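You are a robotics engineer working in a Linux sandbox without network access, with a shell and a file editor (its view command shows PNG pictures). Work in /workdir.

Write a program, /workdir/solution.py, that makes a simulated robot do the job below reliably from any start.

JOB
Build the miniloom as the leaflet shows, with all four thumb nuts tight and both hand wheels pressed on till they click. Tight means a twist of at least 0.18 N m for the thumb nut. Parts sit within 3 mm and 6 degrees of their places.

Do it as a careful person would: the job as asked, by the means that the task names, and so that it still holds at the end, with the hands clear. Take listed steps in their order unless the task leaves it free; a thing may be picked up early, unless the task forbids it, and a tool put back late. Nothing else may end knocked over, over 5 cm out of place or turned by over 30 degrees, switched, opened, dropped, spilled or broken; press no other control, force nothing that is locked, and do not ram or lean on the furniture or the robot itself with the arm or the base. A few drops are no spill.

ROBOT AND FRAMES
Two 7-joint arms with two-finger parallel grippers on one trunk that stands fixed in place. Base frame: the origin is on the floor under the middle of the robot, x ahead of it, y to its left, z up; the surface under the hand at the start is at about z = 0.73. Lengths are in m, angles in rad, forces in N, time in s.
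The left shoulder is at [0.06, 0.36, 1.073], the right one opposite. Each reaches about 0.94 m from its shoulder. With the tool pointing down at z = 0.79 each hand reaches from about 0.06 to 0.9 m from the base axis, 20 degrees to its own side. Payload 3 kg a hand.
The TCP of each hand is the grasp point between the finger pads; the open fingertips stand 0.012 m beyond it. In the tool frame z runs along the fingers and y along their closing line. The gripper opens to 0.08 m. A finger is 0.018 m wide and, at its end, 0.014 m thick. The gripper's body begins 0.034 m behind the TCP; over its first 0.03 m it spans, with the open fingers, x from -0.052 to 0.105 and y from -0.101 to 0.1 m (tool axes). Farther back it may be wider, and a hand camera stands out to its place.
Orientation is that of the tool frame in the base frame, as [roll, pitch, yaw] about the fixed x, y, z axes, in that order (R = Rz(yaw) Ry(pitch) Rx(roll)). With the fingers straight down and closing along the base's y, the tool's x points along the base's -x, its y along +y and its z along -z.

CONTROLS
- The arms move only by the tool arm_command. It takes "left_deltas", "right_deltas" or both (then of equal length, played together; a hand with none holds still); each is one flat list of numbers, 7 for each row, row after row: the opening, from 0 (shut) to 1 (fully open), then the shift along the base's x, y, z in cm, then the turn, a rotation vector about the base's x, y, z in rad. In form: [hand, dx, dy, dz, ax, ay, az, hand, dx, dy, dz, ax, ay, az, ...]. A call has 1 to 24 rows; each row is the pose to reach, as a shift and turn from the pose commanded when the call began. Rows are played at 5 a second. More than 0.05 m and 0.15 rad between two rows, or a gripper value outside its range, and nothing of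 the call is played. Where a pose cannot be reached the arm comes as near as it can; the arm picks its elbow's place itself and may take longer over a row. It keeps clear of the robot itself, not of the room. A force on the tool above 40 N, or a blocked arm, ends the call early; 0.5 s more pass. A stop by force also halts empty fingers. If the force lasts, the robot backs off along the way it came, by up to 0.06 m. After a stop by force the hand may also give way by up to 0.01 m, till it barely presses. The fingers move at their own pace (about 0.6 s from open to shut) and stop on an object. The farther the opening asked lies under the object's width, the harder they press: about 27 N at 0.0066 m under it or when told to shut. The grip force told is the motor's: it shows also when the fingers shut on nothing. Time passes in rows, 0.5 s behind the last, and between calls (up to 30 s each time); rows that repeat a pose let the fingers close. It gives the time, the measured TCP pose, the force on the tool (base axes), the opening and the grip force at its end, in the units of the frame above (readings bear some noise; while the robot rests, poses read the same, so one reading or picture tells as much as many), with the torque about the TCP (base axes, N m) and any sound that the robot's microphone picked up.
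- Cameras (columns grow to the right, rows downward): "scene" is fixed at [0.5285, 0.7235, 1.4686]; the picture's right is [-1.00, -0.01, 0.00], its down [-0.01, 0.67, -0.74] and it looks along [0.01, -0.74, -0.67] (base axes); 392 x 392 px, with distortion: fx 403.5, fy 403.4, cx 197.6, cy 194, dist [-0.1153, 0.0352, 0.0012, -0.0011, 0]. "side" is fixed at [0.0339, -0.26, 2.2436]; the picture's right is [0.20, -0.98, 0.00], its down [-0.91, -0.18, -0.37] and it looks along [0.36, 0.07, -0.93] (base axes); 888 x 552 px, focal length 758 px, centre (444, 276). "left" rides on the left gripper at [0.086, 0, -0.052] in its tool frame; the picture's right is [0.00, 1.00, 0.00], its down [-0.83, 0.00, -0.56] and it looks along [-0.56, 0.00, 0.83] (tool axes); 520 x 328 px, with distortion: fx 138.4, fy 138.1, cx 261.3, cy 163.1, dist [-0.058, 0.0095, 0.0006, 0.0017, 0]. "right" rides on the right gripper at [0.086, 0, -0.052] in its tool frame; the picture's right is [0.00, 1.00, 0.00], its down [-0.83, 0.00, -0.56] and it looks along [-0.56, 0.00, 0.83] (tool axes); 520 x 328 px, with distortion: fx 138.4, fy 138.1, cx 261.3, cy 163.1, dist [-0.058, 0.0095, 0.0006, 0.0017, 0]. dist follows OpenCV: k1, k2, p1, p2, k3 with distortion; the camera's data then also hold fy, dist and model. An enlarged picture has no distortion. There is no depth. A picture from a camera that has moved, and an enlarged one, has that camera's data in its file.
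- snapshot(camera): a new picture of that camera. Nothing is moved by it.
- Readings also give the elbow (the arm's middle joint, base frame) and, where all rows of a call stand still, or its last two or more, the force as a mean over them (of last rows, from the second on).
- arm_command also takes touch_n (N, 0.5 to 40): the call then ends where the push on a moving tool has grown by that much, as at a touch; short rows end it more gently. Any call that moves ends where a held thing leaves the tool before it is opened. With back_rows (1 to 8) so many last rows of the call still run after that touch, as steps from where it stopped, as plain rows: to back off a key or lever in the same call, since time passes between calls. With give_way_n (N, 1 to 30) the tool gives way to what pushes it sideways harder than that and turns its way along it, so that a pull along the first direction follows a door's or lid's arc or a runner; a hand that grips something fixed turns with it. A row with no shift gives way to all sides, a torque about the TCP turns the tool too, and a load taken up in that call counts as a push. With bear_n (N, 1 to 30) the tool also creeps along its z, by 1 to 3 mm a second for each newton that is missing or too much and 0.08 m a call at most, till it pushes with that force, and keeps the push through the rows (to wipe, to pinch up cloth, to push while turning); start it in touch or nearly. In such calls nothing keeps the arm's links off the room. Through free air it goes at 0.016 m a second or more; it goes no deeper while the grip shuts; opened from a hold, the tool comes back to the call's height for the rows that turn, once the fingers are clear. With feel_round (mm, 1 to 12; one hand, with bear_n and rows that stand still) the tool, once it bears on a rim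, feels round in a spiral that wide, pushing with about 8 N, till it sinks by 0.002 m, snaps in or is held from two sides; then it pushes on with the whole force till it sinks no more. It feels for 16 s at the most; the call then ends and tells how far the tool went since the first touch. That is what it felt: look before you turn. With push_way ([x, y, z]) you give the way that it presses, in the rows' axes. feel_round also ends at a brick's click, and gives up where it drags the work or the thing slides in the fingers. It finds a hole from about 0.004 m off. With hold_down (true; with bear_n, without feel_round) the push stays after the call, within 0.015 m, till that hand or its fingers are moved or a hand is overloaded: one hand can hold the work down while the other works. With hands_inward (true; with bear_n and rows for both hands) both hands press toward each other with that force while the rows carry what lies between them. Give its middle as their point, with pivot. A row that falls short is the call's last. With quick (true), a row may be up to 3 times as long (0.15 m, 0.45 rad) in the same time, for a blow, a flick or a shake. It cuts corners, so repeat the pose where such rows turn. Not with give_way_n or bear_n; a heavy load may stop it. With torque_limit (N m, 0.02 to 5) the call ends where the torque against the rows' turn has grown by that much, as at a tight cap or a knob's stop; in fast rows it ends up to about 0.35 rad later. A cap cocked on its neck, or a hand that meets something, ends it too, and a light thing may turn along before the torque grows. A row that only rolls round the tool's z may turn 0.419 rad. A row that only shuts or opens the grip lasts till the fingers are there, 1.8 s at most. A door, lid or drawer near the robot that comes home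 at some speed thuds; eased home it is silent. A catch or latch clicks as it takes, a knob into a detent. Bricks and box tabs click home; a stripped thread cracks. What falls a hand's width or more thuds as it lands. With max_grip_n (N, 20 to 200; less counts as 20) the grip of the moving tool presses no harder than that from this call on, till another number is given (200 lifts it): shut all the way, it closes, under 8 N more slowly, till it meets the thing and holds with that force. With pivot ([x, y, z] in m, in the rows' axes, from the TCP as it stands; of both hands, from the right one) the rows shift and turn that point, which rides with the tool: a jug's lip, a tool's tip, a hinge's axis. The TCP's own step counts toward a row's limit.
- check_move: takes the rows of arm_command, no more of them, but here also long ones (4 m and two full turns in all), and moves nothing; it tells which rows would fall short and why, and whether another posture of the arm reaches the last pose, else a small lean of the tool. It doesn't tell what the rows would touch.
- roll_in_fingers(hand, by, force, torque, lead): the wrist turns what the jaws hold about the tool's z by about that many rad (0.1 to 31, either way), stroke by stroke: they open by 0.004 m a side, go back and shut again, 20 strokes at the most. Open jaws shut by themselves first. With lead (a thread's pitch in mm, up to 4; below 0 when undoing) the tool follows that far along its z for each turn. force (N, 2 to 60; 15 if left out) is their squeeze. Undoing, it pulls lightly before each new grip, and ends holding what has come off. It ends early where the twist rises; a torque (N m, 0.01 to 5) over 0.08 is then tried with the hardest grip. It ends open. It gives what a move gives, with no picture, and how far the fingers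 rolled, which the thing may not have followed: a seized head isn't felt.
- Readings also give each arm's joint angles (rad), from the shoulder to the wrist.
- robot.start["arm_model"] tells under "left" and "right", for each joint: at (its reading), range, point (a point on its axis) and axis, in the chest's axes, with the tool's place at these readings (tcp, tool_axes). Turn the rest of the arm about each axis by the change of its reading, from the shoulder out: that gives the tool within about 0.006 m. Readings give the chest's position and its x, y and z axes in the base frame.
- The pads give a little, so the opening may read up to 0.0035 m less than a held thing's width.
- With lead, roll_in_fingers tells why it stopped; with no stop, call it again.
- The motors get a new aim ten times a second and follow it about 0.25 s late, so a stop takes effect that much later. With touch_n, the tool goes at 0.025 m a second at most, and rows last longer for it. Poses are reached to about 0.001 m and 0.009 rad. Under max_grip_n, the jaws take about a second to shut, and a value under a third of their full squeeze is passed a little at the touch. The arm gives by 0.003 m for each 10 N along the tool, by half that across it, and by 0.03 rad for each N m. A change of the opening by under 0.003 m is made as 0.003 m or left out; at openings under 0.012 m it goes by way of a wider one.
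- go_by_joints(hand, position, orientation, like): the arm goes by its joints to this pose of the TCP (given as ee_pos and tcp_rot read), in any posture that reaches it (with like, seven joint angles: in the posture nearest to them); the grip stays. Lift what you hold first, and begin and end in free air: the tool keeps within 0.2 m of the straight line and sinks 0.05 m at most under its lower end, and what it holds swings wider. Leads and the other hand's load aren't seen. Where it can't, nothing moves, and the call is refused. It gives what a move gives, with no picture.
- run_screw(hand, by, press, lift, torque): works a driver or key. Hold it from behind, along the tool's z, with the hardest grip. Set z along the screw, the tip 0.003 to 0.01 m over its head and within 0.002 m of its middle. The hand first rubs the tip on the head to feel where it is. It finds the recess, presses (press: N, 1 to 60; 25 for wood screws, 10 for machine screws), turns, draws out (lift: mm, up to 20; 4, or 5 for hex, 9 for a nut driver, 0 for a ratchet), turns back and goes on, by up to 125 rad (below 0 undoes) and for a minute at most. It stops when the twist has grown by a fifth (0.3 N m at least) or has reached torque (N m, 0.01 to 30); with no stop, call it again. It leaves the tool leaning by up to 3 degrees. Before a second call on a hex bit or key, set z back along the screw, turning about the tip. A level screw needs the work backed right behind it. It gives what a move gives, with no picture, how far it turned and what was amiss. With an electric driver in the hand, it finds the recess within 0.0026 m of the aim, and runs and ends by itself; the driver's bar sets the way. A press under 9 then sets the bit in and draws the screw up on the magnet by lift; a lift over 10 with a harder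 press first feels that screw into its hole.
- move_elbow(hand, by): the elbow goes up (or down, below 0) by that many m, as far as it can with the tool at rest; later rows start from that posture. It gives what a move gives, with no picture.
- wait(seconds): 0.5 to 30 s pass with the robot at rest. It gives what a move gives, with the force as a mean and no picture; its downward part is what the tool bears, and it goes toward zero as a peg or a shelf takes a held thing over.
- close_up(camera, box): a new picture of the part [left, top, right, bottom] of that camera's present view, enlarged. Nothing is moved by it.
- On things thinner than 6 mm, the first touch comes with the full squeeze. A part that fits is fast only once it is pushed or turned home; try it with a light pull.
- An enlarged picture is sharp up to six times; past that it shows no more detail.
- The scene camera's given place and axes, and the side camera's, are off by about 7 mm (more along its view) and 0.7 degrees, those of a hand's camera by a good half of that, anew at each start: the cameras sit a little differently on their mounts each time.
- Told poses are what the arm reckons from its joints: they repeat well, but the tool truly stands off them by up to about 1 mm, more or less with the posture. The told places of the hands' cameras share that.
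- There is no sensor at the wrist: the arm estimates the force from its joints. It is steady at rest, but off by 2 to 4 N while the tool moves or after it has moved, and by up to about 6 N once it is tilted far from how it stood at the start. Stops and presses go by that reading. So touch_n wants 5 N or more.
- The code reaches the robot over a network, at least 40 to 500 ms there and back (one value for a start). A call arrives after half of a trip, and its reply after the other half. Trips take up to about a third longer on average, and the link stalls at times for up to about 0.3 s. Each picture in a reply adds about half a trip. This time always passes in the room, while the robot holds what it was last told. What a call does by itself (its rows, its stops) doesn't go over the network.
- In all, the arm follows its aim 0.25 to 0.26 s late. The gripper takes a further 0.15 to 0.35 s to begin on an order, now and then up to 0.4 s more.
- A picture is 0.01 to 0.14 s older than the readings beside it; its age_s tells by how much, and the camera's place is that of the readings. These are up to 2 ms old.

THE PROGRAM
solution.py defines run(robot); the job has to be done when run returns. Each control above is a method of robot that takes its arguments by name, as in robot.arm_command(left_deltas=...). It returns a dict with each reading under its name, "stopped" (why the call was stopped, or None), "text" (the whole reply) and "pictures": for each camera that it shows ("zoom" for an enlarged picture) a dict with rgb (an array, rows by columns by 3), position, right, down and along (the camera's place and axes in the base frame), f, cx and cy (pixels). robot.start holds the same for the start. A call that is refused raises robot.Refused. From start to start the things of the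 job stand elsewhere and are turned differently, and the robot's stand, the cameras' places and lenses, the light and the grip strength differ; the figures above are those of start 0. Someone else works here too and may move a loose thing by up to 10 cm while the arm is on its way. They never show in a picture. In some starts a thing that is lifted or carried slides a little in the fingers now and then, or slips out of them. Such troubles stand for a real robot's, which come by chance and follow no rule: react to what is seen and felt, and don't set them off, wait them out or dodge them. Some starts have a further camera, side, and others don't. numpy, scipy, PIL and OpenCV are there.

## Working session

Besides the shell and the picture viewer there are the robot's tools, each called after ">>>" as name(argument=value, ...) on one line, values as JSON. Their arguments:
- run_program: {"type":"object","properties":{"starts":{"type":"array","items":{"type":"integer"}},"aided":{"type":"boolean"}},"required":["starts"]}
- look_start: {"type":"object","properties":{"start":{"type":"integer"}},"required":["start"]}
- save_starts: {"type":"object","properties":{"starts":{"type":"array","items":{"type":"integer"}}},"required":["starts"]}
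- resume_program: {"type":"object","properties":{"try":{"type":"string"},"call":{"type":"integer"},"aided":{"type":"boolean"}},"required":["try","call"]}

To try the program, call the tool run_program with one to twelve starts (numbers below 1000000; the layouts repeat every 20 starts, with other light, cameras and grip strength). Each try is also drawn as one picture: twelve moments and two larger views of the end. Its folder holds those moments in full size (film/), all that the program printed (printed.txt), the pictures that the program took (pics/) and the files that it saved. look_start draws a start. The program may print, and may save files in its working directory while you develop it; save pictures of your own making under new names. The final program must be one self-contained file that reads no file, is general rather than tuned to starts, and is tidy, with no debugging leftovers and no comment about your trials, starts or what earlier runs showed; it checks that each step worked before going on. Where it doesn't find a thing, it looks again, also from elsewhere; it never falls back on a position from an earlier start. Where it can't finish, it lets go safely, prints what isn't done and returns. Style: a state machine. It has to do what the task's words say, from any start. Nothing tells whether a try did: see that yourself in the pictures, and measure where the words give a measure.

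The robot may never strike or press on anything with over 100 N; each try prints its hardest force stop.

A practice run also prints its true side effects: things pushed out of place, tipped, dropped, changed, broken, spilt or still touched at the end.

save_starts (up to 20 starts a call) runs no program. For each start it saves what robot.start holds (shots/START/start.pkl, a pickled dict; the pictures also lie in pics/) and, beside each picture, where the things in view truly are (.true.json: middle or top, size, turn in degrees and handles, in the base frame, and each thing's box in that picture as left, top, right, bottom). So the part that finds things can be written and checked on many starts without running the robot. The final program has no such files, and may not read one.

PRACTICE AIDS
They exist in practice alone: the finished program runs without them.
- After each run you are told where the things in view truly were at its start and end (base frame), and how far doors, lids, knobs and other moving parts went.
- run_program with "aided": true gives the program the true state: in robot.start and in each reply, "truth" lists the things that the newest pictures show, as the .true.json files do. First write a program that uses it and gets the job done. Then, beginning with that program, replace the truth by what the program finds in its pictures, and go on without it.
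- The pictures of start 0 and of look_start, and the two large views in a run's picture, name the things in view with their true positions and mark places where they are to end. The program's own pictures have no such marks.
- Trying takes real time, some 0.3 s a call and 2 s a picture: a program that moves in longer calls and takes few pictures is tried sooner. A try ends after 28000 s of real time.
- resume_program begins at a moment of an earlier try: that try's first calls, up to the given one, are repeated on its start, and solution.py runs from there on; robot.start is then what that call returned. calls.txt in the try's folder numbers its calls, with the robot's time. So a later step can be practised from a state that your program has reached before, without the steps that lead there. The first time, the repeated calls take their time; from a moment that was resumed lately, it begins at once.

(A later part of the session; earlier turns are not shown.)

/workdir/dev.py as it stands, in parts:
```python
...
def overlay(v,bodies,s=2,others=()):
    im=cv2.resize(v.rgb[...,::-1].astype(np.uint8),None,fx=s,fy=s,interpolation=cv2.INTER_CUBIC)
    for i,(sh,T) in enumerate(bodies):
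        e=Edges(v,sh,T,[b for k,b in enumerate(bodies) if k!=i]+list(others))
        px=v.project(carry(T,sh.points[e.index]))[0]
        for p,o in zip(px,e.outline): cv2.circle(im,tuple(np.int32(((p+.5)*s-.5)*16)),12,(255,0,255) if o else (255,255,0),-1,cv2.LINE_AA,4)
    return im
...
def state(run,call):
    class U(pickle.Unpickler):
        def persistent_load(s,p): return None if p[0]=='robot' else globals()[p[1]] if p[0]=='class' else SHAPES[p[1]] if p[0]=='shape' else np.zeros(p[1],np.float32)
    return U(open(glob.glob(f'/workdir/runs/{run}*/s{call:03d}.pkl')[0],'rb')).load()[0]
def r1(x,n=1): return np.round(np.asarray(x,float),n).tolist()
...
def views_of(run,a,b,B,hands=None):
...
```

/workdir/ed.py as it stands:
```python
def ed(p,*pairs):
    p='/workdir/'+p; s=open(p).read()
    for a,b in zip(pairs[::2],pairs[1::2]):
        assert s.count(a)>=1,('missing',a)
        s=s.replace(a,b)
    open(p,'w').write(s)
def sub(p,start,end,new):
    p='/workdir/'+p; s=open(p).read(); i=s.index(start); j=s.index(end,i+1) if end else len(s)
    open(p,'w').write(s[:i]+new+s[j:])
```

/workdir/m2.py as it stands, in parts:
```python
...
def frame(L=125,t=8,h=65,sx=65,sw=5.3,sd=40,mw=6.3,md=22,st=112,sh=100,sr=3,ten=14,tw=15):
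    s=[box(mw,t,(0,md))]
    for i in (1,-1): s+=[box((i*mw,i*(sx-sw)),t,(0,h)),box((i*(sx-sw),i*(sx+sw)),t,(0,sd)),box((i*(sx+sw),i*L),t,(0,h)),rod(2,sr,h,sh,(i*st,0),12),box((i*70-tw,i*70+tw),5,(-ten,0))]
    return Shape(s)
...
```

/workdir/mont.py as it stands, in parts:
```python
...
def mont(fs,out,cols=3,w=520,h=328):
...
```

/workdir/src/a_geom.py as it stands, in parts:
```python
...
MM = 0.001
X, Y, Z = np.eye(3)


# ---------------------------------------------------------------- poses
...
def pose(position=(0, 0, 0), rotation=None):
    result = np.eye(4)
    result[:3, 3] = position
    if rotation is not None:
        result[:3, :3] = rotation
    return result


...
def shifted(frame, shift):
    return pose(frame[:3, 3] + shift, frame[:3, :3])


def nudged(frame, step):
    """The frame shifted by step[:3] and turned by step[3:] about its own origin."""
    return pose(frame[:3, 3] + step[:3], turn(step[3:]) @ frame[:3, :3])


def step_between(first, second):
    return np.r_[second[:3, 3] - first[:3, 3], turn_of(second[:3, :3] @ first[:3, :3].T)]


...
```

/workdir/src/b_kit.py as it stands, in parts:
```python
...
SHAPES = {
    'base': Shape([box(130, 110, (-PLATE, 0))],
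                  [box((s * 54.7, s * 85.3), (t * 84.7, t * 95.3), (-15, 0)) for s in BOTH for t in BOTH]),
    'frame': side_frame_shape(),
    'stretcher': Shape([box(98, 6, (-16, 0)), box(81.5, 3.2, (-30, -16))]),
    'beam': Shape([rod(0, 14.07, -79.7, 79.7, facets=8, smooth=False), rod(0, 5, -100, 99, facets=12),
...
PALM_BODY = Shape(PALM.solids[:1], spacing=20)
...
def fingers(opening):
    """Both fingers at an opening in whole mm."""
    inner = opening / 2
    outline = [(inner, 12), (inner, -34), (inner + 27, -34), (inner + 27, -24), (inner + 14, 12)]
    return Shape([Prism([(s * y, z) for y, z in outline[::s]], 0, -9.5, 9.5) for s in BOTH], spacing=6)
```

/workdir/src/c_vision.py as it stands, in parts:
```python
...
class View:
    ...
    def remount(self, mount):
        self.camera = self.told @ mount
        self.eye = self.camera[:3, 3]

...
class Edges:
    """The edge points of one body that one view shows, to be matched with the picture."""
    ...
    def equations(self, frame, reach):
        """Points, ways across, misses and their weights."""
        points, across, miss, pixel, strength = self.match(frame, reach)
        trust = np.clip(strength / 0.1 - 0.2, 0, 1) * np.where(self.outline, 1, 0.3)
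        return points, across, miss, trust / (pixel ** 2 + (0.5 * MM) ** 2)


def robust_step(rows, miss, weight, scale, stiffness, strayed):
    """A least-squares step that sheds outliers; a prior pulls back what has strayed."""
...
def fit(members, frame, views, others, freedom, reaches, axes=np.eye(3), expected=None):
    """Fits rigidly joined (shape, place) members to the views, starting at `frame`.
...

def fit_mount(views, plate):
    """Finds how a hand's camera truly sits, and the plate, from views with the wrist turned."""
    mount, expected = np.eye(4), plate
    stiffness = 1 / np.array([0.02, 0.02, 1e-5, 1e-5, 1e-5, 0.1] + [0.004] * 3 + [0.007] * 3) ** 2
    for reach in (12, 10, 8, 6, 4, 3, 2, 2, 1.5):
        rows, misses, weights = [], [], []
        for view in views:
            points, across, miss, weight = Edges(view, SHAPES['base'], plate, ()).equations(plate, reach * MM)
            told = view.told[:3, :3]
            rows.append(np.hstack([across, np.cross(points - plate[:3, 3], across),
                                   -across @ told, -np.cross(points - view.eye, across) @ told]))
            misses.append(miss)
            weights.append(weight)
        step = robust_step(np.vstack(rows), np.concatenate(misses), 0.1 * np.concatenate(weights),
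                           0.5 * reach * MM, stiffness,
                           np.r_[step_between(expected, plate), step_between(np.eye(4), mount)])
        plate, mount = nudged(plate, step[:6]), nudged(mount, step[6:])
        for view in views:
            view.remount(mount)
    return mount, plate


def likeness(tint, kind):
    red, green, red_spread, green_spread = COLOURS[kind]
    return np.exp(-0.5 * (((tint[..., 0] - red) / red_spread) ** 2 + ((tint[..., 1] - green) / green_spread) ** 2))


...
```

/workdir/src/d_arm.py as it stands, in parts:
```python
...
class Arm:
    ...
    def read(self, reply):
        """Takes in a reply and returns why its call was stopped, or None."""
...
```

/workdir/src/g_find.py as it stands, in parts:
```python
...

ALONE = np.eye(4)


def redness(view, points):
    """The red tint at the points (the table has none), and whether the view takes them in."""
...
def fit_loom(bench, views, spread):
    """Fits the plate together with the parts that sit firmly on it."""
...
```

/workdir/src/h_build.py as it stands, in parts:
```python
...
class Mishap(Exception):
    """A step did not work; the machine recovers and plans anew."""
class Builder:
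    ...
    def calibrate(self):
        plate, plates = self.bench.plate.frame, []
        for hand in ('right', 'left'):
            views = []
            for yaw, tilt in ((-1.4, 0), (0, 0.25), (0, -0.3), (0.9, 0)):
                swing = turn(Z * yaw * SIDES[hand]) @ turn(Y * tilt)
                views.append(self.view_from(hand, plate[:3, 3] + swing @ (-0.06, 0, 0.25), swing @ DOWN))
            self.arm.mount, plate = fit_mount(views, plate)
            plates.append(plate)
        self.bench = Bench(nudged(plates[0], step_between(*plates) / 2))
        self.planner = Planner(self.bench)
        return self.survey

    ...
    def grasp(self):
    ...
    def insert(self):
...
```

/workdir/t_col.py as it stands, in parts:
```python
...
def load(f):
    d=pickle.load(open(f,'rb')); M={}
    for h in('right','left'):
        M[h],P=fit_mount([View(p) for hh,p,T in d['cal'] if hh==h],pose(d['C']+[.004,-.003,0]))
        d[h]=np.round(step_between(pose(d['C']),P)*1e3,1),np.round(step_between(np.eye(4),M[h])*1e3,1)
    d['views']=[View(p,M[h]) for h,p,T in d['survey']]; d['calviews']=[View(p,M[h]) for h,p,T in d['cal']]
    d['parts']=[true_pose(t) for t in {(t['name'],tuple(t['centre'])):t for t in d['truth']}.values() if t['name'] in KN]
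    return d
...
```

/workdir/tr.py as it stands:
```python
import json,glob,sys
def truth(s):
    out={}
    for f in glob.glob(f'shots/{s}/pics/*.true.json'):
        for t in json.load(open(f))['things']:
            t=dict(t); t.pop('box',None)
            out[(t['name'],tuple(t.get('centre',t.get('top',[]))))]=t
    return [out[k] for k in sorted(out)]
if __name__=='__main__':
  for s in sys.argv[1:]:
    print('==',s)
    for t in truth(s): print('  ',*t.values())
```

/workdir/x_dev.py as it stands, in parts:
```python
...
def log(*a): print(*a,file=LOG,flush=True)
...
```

View /tmp/v.jpg

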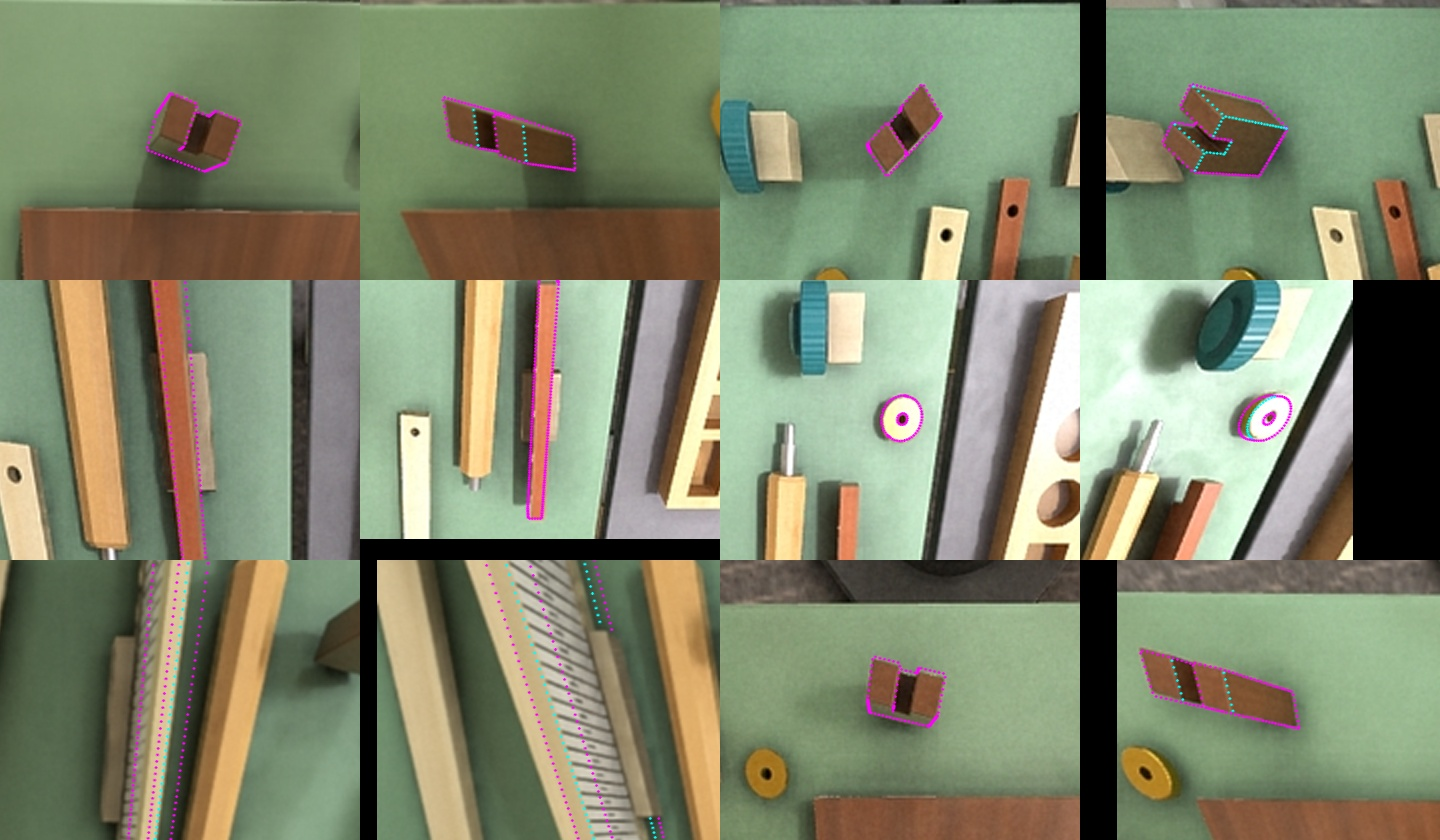

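```bash
cd /workdir && cat > t_cal.py <<'E'
from t_col import *
from tr import truth
ims=[]
for s in (21,22,23,24,26,27,28,30,32):
    run=f'019_start{s}'; L=open(f'runs/{run}/log.txt').read().split('\n'); i=[k for k,l in enumerate(L) if l.endswith('survey ')][0]; a=int(L[1].split()[0]); b=int(L[i].split()[0])
    B=state(run,a); V=views_of(run,a,b,B,'RRRRLLLL')
    c=np.mean([t['centre'] for t in truth(s%20) if t['name']=='side frame'],0); P0=pose((c[0]-.025,c[1],.75)); P=B.bench.plate.frame; print(s,'first',r1(step_between(P0,P)[[0,1,5]]*1e3),end=' ')
    for vs in (V[:4],V[4:]):
        M,P=fit_mount(vs,P); print('|',r1(step_between(P0,P)[[0,1,5]]*1e3),np.int32(np.round(step_between(np.eye(4),M)*1e3)),np.int32([100*fit([(SHAPES['base'],ALONE)],P,[v],[],[1]*6,()).quality for v in vs]),end=' ')
        if str(s) in sys.argv: ims+=[overlay(v,[(SHAPES['base'],P)],1) for v in vs]
    print()
if ims: mont(ims,'/tmp/v.jpg',4,400,252)
E
python3 t_cal.py 27
```

```text
21 first [-1.0, 1.0, 0.0] | [0.2, -0.6, 0.7] [-2  3 -4 -1 -1  2] [98 94 94 99] | [0.9, -0.7, -4.4] [ 2 -2 10  0  4  2] [99 98 98 98] 
22 first [-3.0, 1.0, 0.0] | [-0.0, -0.2, -5.1] [-1  1  7  0 -2 -2] [99 98 97 99] | [0.1, 1.2, 5.5] [ 0  1 -1 -8 -5 -2] [99 99 97 98] 
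23 first [5.0, 3.0, 0.0] | [-0.2, -0.1, 2.4] [-2  4 -9  3 -4 -2] [99 96 99 99] | [-0.3, 0.7, -4.0] [ -2   3 -10   4   1   2] [99 98 96 96] 
24 first [-3.0, -7.0, 0.0] | [-0.1, -0.3, 0.7] [3 2 3 1 4 2] [99 98 97 99] | [-0.7, 0.1, 9.1] [-4  1 -6 -1  1 -3] [99 98 98 99] 
26 first [7.0, -1.0, 0.0] | [1.3, -0.5, 3.8] [ 0 -2  4  7  2  2] [98 98 98 98] | [1.6, 0.1, 1.6] [1 0 2 3 5 1] [99 94 98 98] 
27 first [7.0, -5.0, 0.0] | [3.6, -8.2, -9.8] [-6  4 -9 -2 -1  1] [24 68 98 52] | [-1.0, -0.7, -0.4] [ 1  0 -5  3  3  1] [99 97 99 98] 
28 first [5.0, 3.0, 0.0] | [1.1, 1.0, -1.2] [-3 -3 -5 -2 -1  2] [99 99 96 99] | [0.5, -0.0, 2.2] [-2 -3  0  3  0  1] [99 99 99 99] 
30 first [11.0, -1.0, 0.0] | [1.1, 0.4, 2.3] [ 0 -1 -7 10  2 -4] [99 93 70 99] | [-0.2, 0.3, -1.3] [ 4  3  0 -2 -1 -6] [99 98 97 99] 
32 first [-1.0, -5.0, 0.0] | [-0.7, 0.6, -3.8] [ 3  3 -3 -3  5  3] [97 93 99 97] | [-0.7, -0.2, 4.2] [-4 -1 -2  1 -2 -4] [99 98 98 97] 
```

View /tmp/v.jpg

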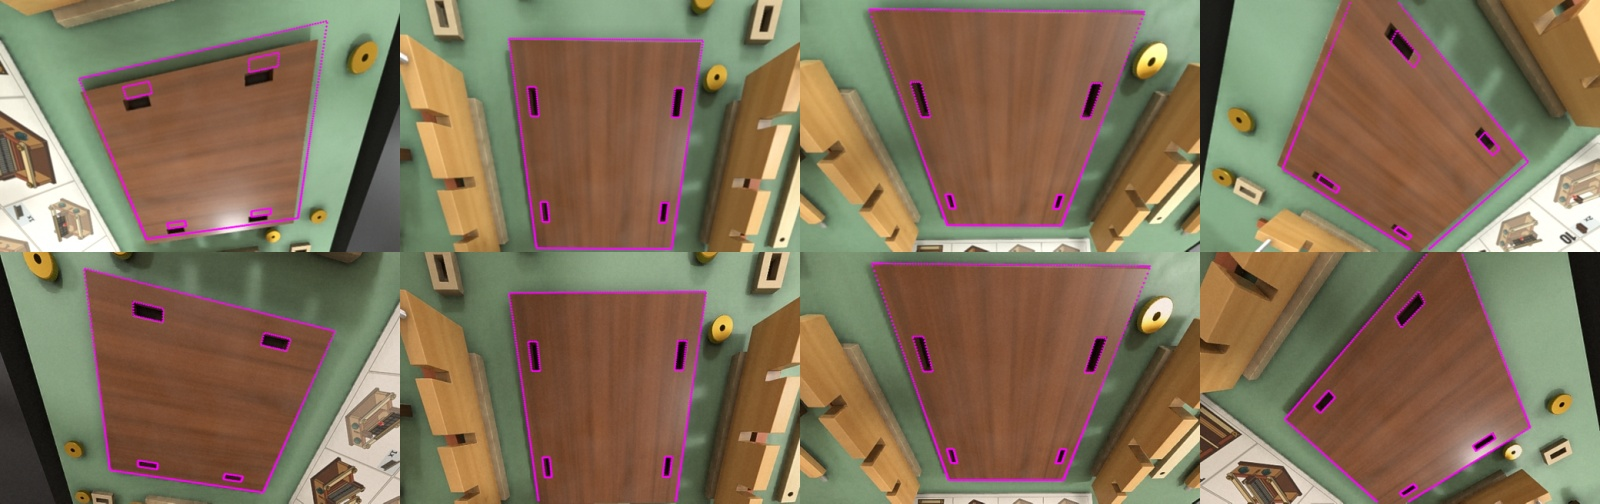

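```bash
cd /workdir
python3 - <<'E'
from ed import *
sub('src/c_vision.py',"def fit_mount(","def likeness(",'''def fit_mount(views, plate):
    """Finds how a hand's camera truly sits, and the plate, from views with the wrist turned.
    Returns how well the worst view agrees, the mount and the plate."""
    mount, expected = np.eye(4), plate
    stiffness = 1 / np.array([0.02, 0.02, 1e-5, 1e-5, 1e-5, 0.1] + [0.004] * 3 + [0.007] * 3) ** 2
    for reach in np.geomspace(22, 1.5, 14):
        rows, misses, weights = [], [], []
        for view in views:
            view.remount(mount)
            points, across, miss, weight = Edges(view, SHAPES['base'], plate, ()).equations(plate, reach * MM)
            told = view.told[:3, :3]
            rows.append(np.hstack([across, np.cross(points - plate[:3, 3], across),
                                   -across @ told, -np.cross(points - view.eye, across) @ told]))
            misses.append(miss)
            weights.append(weight)
        step = robust_step(np.vstack(rows), np.concatenate(misses), 0.1 * np.concatenate(weights),
                           0.5 * reach * MM, stiffness,
                           np.r_[step_between(expected, plate), step_between(np.eye(4), mount)])
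        plate, mount = nudged(plate, step[:6]), nudged(mount, step[6:])
    return min(fit([(SHAPES['base'], ALONE)], plate, [view], (), [1] * 6, ()).quality for view in views), mount, plate


''')
ed('src/g_find.py',"ALONE = np.eye(4)\n\n\n","")
ed('src/a_geom.py',"X, Y, Z = np.eye(3)\n","X, Y, Z = np.eye(3)\nALONE = np.eye(4)\n")
ed('t_cal.py',"M,P=fit_mount(vs,P)","q,M,P=fit_mount(vs,P)")
ed('t_col.py',"M[h],P=fit_mount","q,M[h],P=fit_mount")
ed('src/h_build.py',"""            self.arm.mount, plate = fit_mount(views, plate)
""","""            starts = [shifted(plate, 0.012 * way) for way in (0 * X, X, -X, Y, -Y)]
            agreement, self.arm.mount, plate = max((fit_mount(views, start) for start in starts), key=lambda found: found[0])
            if agreement < 0.6:
                raise Mishap('the plate does not look the same from all sides')
""")
E
python3 t_cal.py | cut -c1-200 | grep -E '^(27|30|21)'; cat > /tmp/t.py <<'E'
import sys; sys.path.insert(0,'/workdir')
from dev import *
for run in ('019_start21','019_start23'):
    L=[l.split() for l in open(f'runs/{run}/log.txt') if l[0].isdigit()]; o=[]
    for l0,l1,l2 in zip(L,L[1:],L[2:]):
        if l0[3]=='sight' and l2[3]=='insert':
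            B=state(run,int(l2[0])); B0=state(run,int(l0[0])); V=views_of(run,int(l0[0]),int(l2[0]),B,B.arm.hand[0].upper()*2); v=V[1]
            v.blockers=[(fingers(B.job.grasp.width),B.arm.pose),(PALM_BODY,B.arm.pose)]
            if B.job.kind=='nut':
                F=fit([(SHAPES['nut'],B.held)],B.arm.pose,[v],[],(1.5,.7,1,.3,1,.4),(2.5,2,1.5,1,1),B.arm.pose[:3,:3]); o.append(f"[held {F.quality:.2f} {r1(step_between(B.arm.pose,F.frame)[:3]*1e3)}]")
            v.blockers.append((B.job.part.shape,B.arm.pose@B.held))
            F=fit_loom(B0.bench,[v],6); S=B.job.target.seat
            o.append(f"{B.job.kind[:3]} {F.quality:.2f} {r1(step_between(B.bench.plate.frame@S,F.frame@S)[[0,1,5]]*1e3)}")
    print(*o)
E
python3 /tmp/t.py; python3 -c "
import json;d=json.load(open('/workdir/shots/0/pics/000_scene.true.json'));print(str(d)[:900])"
```

```text
21 first [-1.0, 1.0, 0.0] | [0.2, -0.6, 0.7] [-2  3 -4 -1 -1  2] [98 94 94 99] | [0.9, -0.7, -4.4] [ 2 -2 10  0  4  2] [99 98 98 98] 
27 first [7.0, -5.0, 0.0] | [-0.3, 0.3, -4.9] [  0   2 -11   0   7   3] [97 98 99 99] | [-1.0, -0.7, -0.4] [ 1  0 -5  3  3  1] [99 97 99 98] 
30 first [11.0, -1.0, 0.0] | [1.1, 0.4, 2.3] [ 0 -1 -7 10  2 -4] [99 94 72 99] | [-0.2, 0.3, -1.3] [ 4  3  0 -2 -1 -6] [99 98 97 99] 
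fra 0.98 [0.7, 1.9, 7.3] fra 0.91 [0.6, -0.3, -5.8] str 0.82 [-0.0, 0.1, -0.1] bea 0.99 [0.3, 0.1, 0.6] bea 0.92 [-0.1, 0.0, 0.1] kee 0.85 [-0.1, 0.3, -1.0] kee 0.95 [-0.2, -0.5, 0.4] rai 0.93 [0.0, -0.0, -0.5] rai 0.91 [0.2, -0.1, -0.6] [held 0.85 [0.8, 0.9, 0.2]] nut 0.94 [0.0, 0.0, -3.0] [held 0.90 [0.8, -0.4, 0.1]] nut 0.91 [-0.1, 0.3, 0.8] [held 0.94 [0.6, 1.1, 0.3]] nut 0.92 [-0.0, -0.3, -5.4]
fra 0.93 [0.2, -0.0, -0.5] fra 0.95 [0.4, 1.3, 5.8] str 0.77 [0.0, -0.0, 0.1] bea 0.94 [-0.1, 0.1, -0.3] bea 0.90 [0.0, 0.2, -0.8] kee 0.93 [0.1, -0.1, -0.2] kee 0.92 [-0.2, -0.5, 1.2] rai 0.90 [-0.1, 0.1, -0.1] rai 0.91 [-0.1, -0.0, 0.4] [held 0.98 [0.5, 0.6, 0.8]] nut 0.91 [-0.0, 0.0, 2.2] [held 0.96 [0.6, 0.0, 0.6]] nut 0.90 [0.1, 0.1, 2.7] [held 0.99 [0.6, -0.0, 0.3]] nut 0.86 [-0.0, 0.2, -2.9]
{'time_s': 0.0, 'things': [{'name': 'side frame', 'centre': [0.68, 0.045, 0.79], 'size': [0.016, 0.25, 0.114], 'yaw': -90.0, 'tilt': 0, 'foot_top_z': [0.733, 0.847], 'box': [79, 195, 185, 228]}, {'name': 'keeper strip', 'centre': [0.691, 0.092, 0.735], 'size': [0.016, 0.25, 0.01], 'yaw': -87.0, 'tilt': 0, 'foot_top_z': [0.73, 0.74], 'box': [76, 237, 180, 250]}, {'name': 'cross rail', 'centre': [0.703, 0.141, 0.736], 'size': [0.21, 0.024, 0.012], 'yaw': 1.0, 'tilt': 0, 'foot_top_z': [0.73, 0.742], 'box': [74, 252, 166, 265]}, {'name': 'loom beam', 'centre': [0.703, 0.22, 0.743], 'size': [0.026, 0.026, 0.211], 'yaw': -97.0, 'tilt': 90, 'foot_top_z': [0.73, 0.756], 'box': [68, 275, 163, 295]}, {'name': 'heddle block', 'centre': [0.602, 0.313, 0.76], 'size': [0.016, 0.036, 0.061], 'yaw': -46.0, 'tilt': 0, 'foot_top_z': [0.73, 0.791], 'box': [148, 303, 169, 333]}, {'name': 'side frame', 'cent
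```

```bash
cd /workdir && ls && wc -l src/* && cat src/a_geom* src/b_kit* && nproc && free -g
```

```text
__pycache__
build.sh
dev.py
ed.py
lay.py
lg.sh
lib0.py
m2.py
meas.py
mont.py
mounts0.pkl
pics
res.sh
runs
shots
solution.py
src
start0
t_cal.py
t_col.py
t_det.py
t_plan.py
tp.sh
tr.py
x_a0.py
x_dev.py
x_survey.py
x_t.py
  180 src/a_geom.py
   99 src/b_kit.py
  263 src/c_vision.py
  131 src/d_arm.py
  105 src/e_bench.py
  280 src/f_plan.py
  107 src/g_find.py
  423 src/h_build.py
 1588 total
import contextlib
import functools
import itertools

import cv2
import numpy as np
from scipy import ndimage
from scipy.spatial import ConvexHull
from scipy.spatial.transform import Rotation

MM = 0.001
X, Y, Z = np.eye(3)
ALONE = np.eye(4)


# ---------------------------------------------------------------- poses

def turn(vector):
    return Rotation.from_rotvec(vector).as_matrix()


def turn_of(matrix):
    return Rotation.from_matrix(matrix).as_rotvec()


def pose(position=(0, 0, 0), rotation=None):
    result = np.eye(4)
    result[:3, 3] = position
    if rotation is not None:
        result[:3, :3] = rotation
    return result


def inverse(frame):
    return pose(-frame[:3, :3].T @ frame[:3, 3], frame[:3, :3].T)


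def carry(frame, points):
    return np.asarray(points, float) @ frame[:3, :3].T + frame[:3, 3]


def shifted(frame, shift):
    return pose(frame[:3, 3] + shift, frame[:3, :3])


def nudged(frame, step):
    """The frame shifted by step[:3] and turned by step[3:] about its own origin."""
    return pose(frame[:3, 3] + step[:3], turn(step[3:]) @ frame[:3, :3])


def step_between(first, second):
    return np.r_[second[:3, 3] - first[:3, 3], turn_of(second[:3, :3] @ first[:3, :3].T)]


def length(vectors):
    return np.linalg.norm(vectors, axis=-1)


def unit(vectors):
    return vectors / np.maximum(length(vectors), 1e-12)[..., None]


def wrap(angle):
    return (angle + np.pi) % (2 * np.pi) - np.pi


# ---------------------------------------------------------------- shapes

class Prism:
    """A convex outline (mm, anticlockwise) drawn out along a coordinate axis."""

    def __init__(self, outline, axis, low, high, smooth=False):
        outline = np.asarray(outline, float)
        self.smooth = smooth
        self.axis = np.eye(3)[axis]
        across = np.eye(3)[[(axis + 1) % 3, (axis + 2) % 3]]
        self.rings = [(outline @ across + level * self.axis) * MM for level in (low, high)]
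        self.corners = np.vstack(self.rings)
        self.sides = unit(np.cross(np.roll(self.rings[0], -1, 0) - self.rings[0], self.axis))
        self.normals = np.vstack([self.sides, -self.axis, self.axis])
        self.offsets = (self.corners @ self.normals.T).max(0)

    def distance(self, points):
        """Height over the farthest face: below zero inside."""
        return (points @ self.normals.T - self.offsets).max(-1)

    def edges(self):
        """Start, end, the two faces' normals, and whether it shows only as an outline."""
        count = len(self.sides)
        for i, side in enumerate(self.sides):
            for ring, cap in zip(self.rings, (-self.axis, self.axis)):
                yield ring[i], ring[(i + 1) % count], side, cap, False
            yield self.rings[0][i], self.rings[1][i], side, self.sides[i - 1], self.smooth

    def skin(self, spacing):
        """Points all over the surface."""
        def spread(first, second):
            return np.linspace(first, second, int(length(second - first).max() / spacing) + 2)

        ring = self.rings[0]
        rim = np.vstack([spread(a, b)[1:] for a, b in zip(ring, np.roll(ring, -1, 0))])
        grid = np.stack(np.meshgrid(*[np.arange(a, b + 1e-9, 1.5 * spacing)
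                                      for a, b in zip(ring.min(0), ring.max(0))]), -1).reshape(-1, 3)
        cap, rise = grid[self.distance(grid) < 1e-6], self.rings[1][0] - ring[0]
        return np.vstack([spread(rim, rim + rise).reshape(-1, 3), cap, cap + rise])

    def hides(self, eye, points, grow):
        """Whether the lines from the eye to the points pass through the prism."""
        room = self.offsets + grow - self.normals @ eye
        rate = (points - eye) @ self.normals.T
        rate[np.abs(rate) < 1e-12] = 1e-12
        at = room / rate
        enter = np.where(rate < 0, at, 0).max(1)
        leave = np.where(rate > 0, at, 1).min(1)
        return np.maximum(enter, 0) < np.minimum(leave, 1)


def box(x, y, z):
    """A box from three spans (mm); a plain number stands for plus and minus that."""
    (x0, x1), (y0, y1), (z0, z1) = [(-s, s) if np.isscalar(s) else sorted(s) for s in (x, y, z)]
    return Prism([(x0, y0), (x1, y0), (x1, y1), (x0, y1)], 2, z0, z1)


def rod(axis, radius, low, high, centre=(0, 0), facets=24, smooth=True):
    angles = (np.arange(facets) + 0.5) * 2 * np.pi / facets
    outline = np.c_[np.cos(angles), np.sin(angles)] * radius + centre
    return Prism(outline, axis, low, high, smooth)


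class Shape:
    """Prisms less holes, with points sampled along the edges that a camera can see."""

    def __init__(self, solids, holes=(), spacing=2.5):
        self.solids, self.holes = list(solids), list(holes)
        self.corners = np.vstack([solid.corners for solid in self.solids])
        self.skin = np.vstack([solid.skin(2 * spacing * MM) for solid in self.solids])
        rows = []
        for prism in self.solids + self.holes:
            is_hole = prism in self.holes
            for start, end, first, second, outline_only in prism.edges():
                if is_hole and abs(second @ prism.axis) < 0.5:
                    continue
                count = int(length(end - start) / (spacing * MM) + 1.137)
                for share in (np.arange(count) + 0.5) / count:
                    rows.append(np.r_[start + share * (end - start), unit(end - start),
                                      -first if is_hole else first, second, outline_only, is_hole])
        rows = np.array(rows)
        points, first, second = rows[:, :3], rows[:, 6:9], rows[:, 9:12]
        probe = 0.3 * MM
        real = self.holds(points - probe * (first + second))
        for a, b in ((1, 1), (1, -0.5), (-0.5, 1)):
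            real &= ~self.holds(points + probe * (a * first + b * second))
        rows = rows[real]
        self.points, self.tangents = rows[:, :3], rows[:, 3:6]
        self.outline_only, self.on_hole = rows[:, 12] > 0, rows[:, 13] > 0
        self.first = np.where(self.on_hole[:, None], rows[:, 9:12], rows[:, 6:9])
        self.second = rows[:, 9:12]

    def holds(self, points):
        inside = np.any([solid.distance(points) < 0 for solid in self.solids], 0)
        for hole in self.holes:
            inside &= hole.distance(points) > 0
        return inside

    def distance(self, points):
        return np.min([solid.distance(points) for solid in self.solids], 0)

    def hides(self, eye, points, grow):
        return np.any([solid.hides(eye, points, grow) for solid in self.solids], 0)

    def edges_seen_from(self, eye):
        """Indices of the edge points that face the eye, and which of them lie on the outline."""
        sight = unit(eye - self.points)
        first, second = (sight * self.first).sum(1), (sight * self.second).sum(1)
        outline = (first > 0) != (second > 0)
        crease = (np.minimum(first, second) > 0.2) & ~self.outline_only
        crease &= ((self.first * self.second).sum(1) < 0.5) | self.on_hole
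        index = np.flatnonzero(outline | crease)
        index = index[~self.hides(eye, self.points[index], -0.3 * MM)]
        return index, (outline | self.on_hole)[index]


# ---------------------------------------------------------------- the kit (sizes in mm)
# A part's own x runs along it and its own z points up as it is fitted.
# The loom's frame has its origin in the middle of the base plate's top.

TABLE_Z = 0.73
PLATE = 20
BOTH = (1, -1)


def at(x, y, z, degrees=0):
    return pose(np.array([x, y, z]) * MM, turn(Z * np.radians(degrees)))


def side_frame_shape():
    solids = [box(6.5, 8, (0, 24))]
    for s in BOTH:
        solids += [box((s * 6.5, s * 59.5), 8, (0, 66)), box((s * 59.5, s * 70.5), 8, (0, 40.7)),
                   box((s * 70.5, s * 125), 8, (0, 66)), box((s * 55, s * 85), 5, (-13, 0)),
                   rod(2, 3, 66, 101, (s * 108, 0), 12)]
    return Shape(solids)


SHAPES = {
    'base': Shape([box(130, 110, (-PLATE, 0))],
                  [box((s * 54.7, s * 85.3), (t * 84.7, t * 95.3), (-15, 0)) for s in BOTH for t in BOTH]),
    'frame': side_frame_shape(),
    'stretcher': Shape([box(98, 6, (-16, 0)), box(81.5, 3.2, (-30, -16))]),
    'beam': Shape([rod(0, 14.07, -79.7, 79.7, facets=8, smooth=False), rod(0, 5, -100, 99, facets=12),
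                   rod(0, 3.2, 99, 111, facets=12)]),
    'keeper': Shape([box(125, 8, 5)], [rod(2, 3.6, -5, 5, (s * 108, 0), 16) for s in BOTH] + [box(10.4, 4.4, 5)]),
    'rail': Shape([box(105, 12, 6)], [rod(2, 3.8, -6, 6, (s * 90, 0), 16) for s in BOTH]),
    'nut': Shape([rod(2, 12.7, -2, 6), rod(2, 7, -6, -2, facets=16)], [rod(2, 3.3, -6, 6, facets=16)]),
    'wheel': Shape([rod(0, 21, -7, 7, facets=32), rod(0, 12.4, 7, 13)]),
    'block': Shape([box((s * 4.6, s * 18), 8, (0, 52)) for s in BOTH] + [box(4.6, 8, (0, 38)), box(10, 4, (-9, 0))]),
    'heddle': Shape([box(102, 4, (-18, 0)), box(79, 1, (-70, -18)), box(81, 4, (-82, -70))]),
    'frame rest': Shape([box(99.5, 15.3, (0, 17))], [box((s * 54.7, s * 85.3), 5.3, (2, 17)) for s in BOTH]),
    'block rest': Shape([box(18, 12.3, (0, 13))], [box(10.5, 4.5, (2, 13))]),
    'wheel rest': Shape([box(15, 10, (0, 42))]),
    'stretcher rest': Shape([box(30, (s * 3.6, s * 15), (0, 14)) for s in BOTH]),
    'heddle rest': Shape([box(40, (s * 4.4, s * 12.4), (0, 16)) for s in BOTH]),
    'leaflet': Shape([Prism([(0, 0), (274, 115), (274, 120), (0, 120)], 1, -212, 212)], spacing=7),
    'tray': Shape([box(155, (0, 300), (0, 33))], spacing=6),
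    'wall': Shape([box(500, 10, (0, 600))], spacing=10),
}

# The kit's rests, and the parts that come standing in them, round the base plate.
RESTS = [('stretcher rest', at(25, 403, -PLATE)), ('heddle rest', at(25, -403, -PLATE))]
RESTS += [('frame rest', at(25, s * 180, -PLATE)) for s in BOTH]
RESTS += [('block rest', at(-155, s * 184.7, -PLATE)) for s in BOTH]
RESTS += [('wheel rest', at(-155, y, -PLATE)) for y in (395, -375)]
SURROUNDINGS = [('tray', at(-15, 512, -PLATE)), ('leaflet', at(195, 725, -PLATE)), ('wall', at(0, -830, -PLATE))]
TABLE_LOW, TABLE_HIGH = np.array([-0.222, -0.752]), np.array([0.425, 0.462])
RESTING = [('heddle', at(25, -403, 64))] + [('frame', at(25, s * 180, -3.5)) for s in BOTH]
RESTING += [('wheel', at(-155, y, 11, -90)) for y in (378, -392)]

# The leaflet's steps, in order: the kind of part and its seats in the loom.
SEATS = {
    'frame': [at(0, s * 90, 0) for s in BOTH],
    'stretcher': [at(0, 0, 40, 90)],
    'beam': [at(s * 65, 0, 45.7, -90) for s in BOTH],
    'keeper': [at(0, s * 90, 71) for s in BOTH],
    'rail': [at(s * 108, 0, 82, 90) for s in BOTH],
    'nut': [at(s * 108, t * 90, 94) for s in BOTH for t in BOTH],
    'wheel': [at(s * 65, -107, 45.7, -90) for s in BOTH],
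    'block': [at(0, s * 90, 76) for s in BOTH],
    'heddle': [at(0, 0, 132, 90)],
}

# How far short of its seat a part first meets the loom, and where it meets it again.
ENTRIES = {'frame': (13,), 'stretcher': (56,), 'beam': (34,), 'keeper': (35,), 'rail': (25,), 'nut': (13,),
           'wheel': (13,), 'block': (9,), 'heddle': (78, 14)}

# Colours as tints() gives them: red over green, green over blue, and the spread of each.
COLOURS = {
    'base': (0.55, 0.10, 0.16, 0.20), 'frame': (0.47, 0.30, 0.13, 0.20), 'stretcher': (0.67, 0.17, 0.20, 0.20),
    'beam': (0.43, 0.23, 0.12, 0.16), 'keeper': (0.73, 0.22, 0.20, 0.20), 'rail': (0.28, 0.00, 0.10, 0.14),
    'nut': (0.45, 0.85, 0.25, 0.35), 'wheel': (-0.48, -0.15, 0.20, 0.20), 'block': (0.50, 0.14, 0.15, 0.18),
    'heddle': (0.28, -0.02, 0.10, 0.16),
}

# ---------------------------------------------------------------- the hand (tool frame, mm)

DOWN = np.diag([-1.0, 1.0, -1.0])
FULL_OPENING = 0.08
PALM = Shape([Prism([(-34, -20), (-34, 20), (-95, 32), (-125, 32), (-125, -32), (-95, -32)], 1, -102, 102),
              box((-53, -20), 18, (-90, -47)),
              Prism([(-49, 91), (-75, 109), (-125, 25), (-90, 25), (-60, 70)], 1, -17, 17),
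              rod(2, 62, -270, -125, facets=8)], spacing=7)
PALM_BODY = Shape(PALM.solids[:1], spacing=20)


@functools.lru_cache(maxsize=None)
def fingers(opening):
    """Both fingers at an opening in whole mm."""
    inner = opening / 2
    outline = [(inner, 12), (inner, -34), (inner + 27, -34), (inner + 27, -24), (inner + 14, 12)]
    return Shape([Prism([(s * y, z) for y, z in outline[::s]], 0, -9.5, 9.5) for s in BOTH], spacing=6)
2
               total        used        free      shared  buff/cache   available
Mem:               3           0           3           0           0           3
Swap:              0           0           0
```

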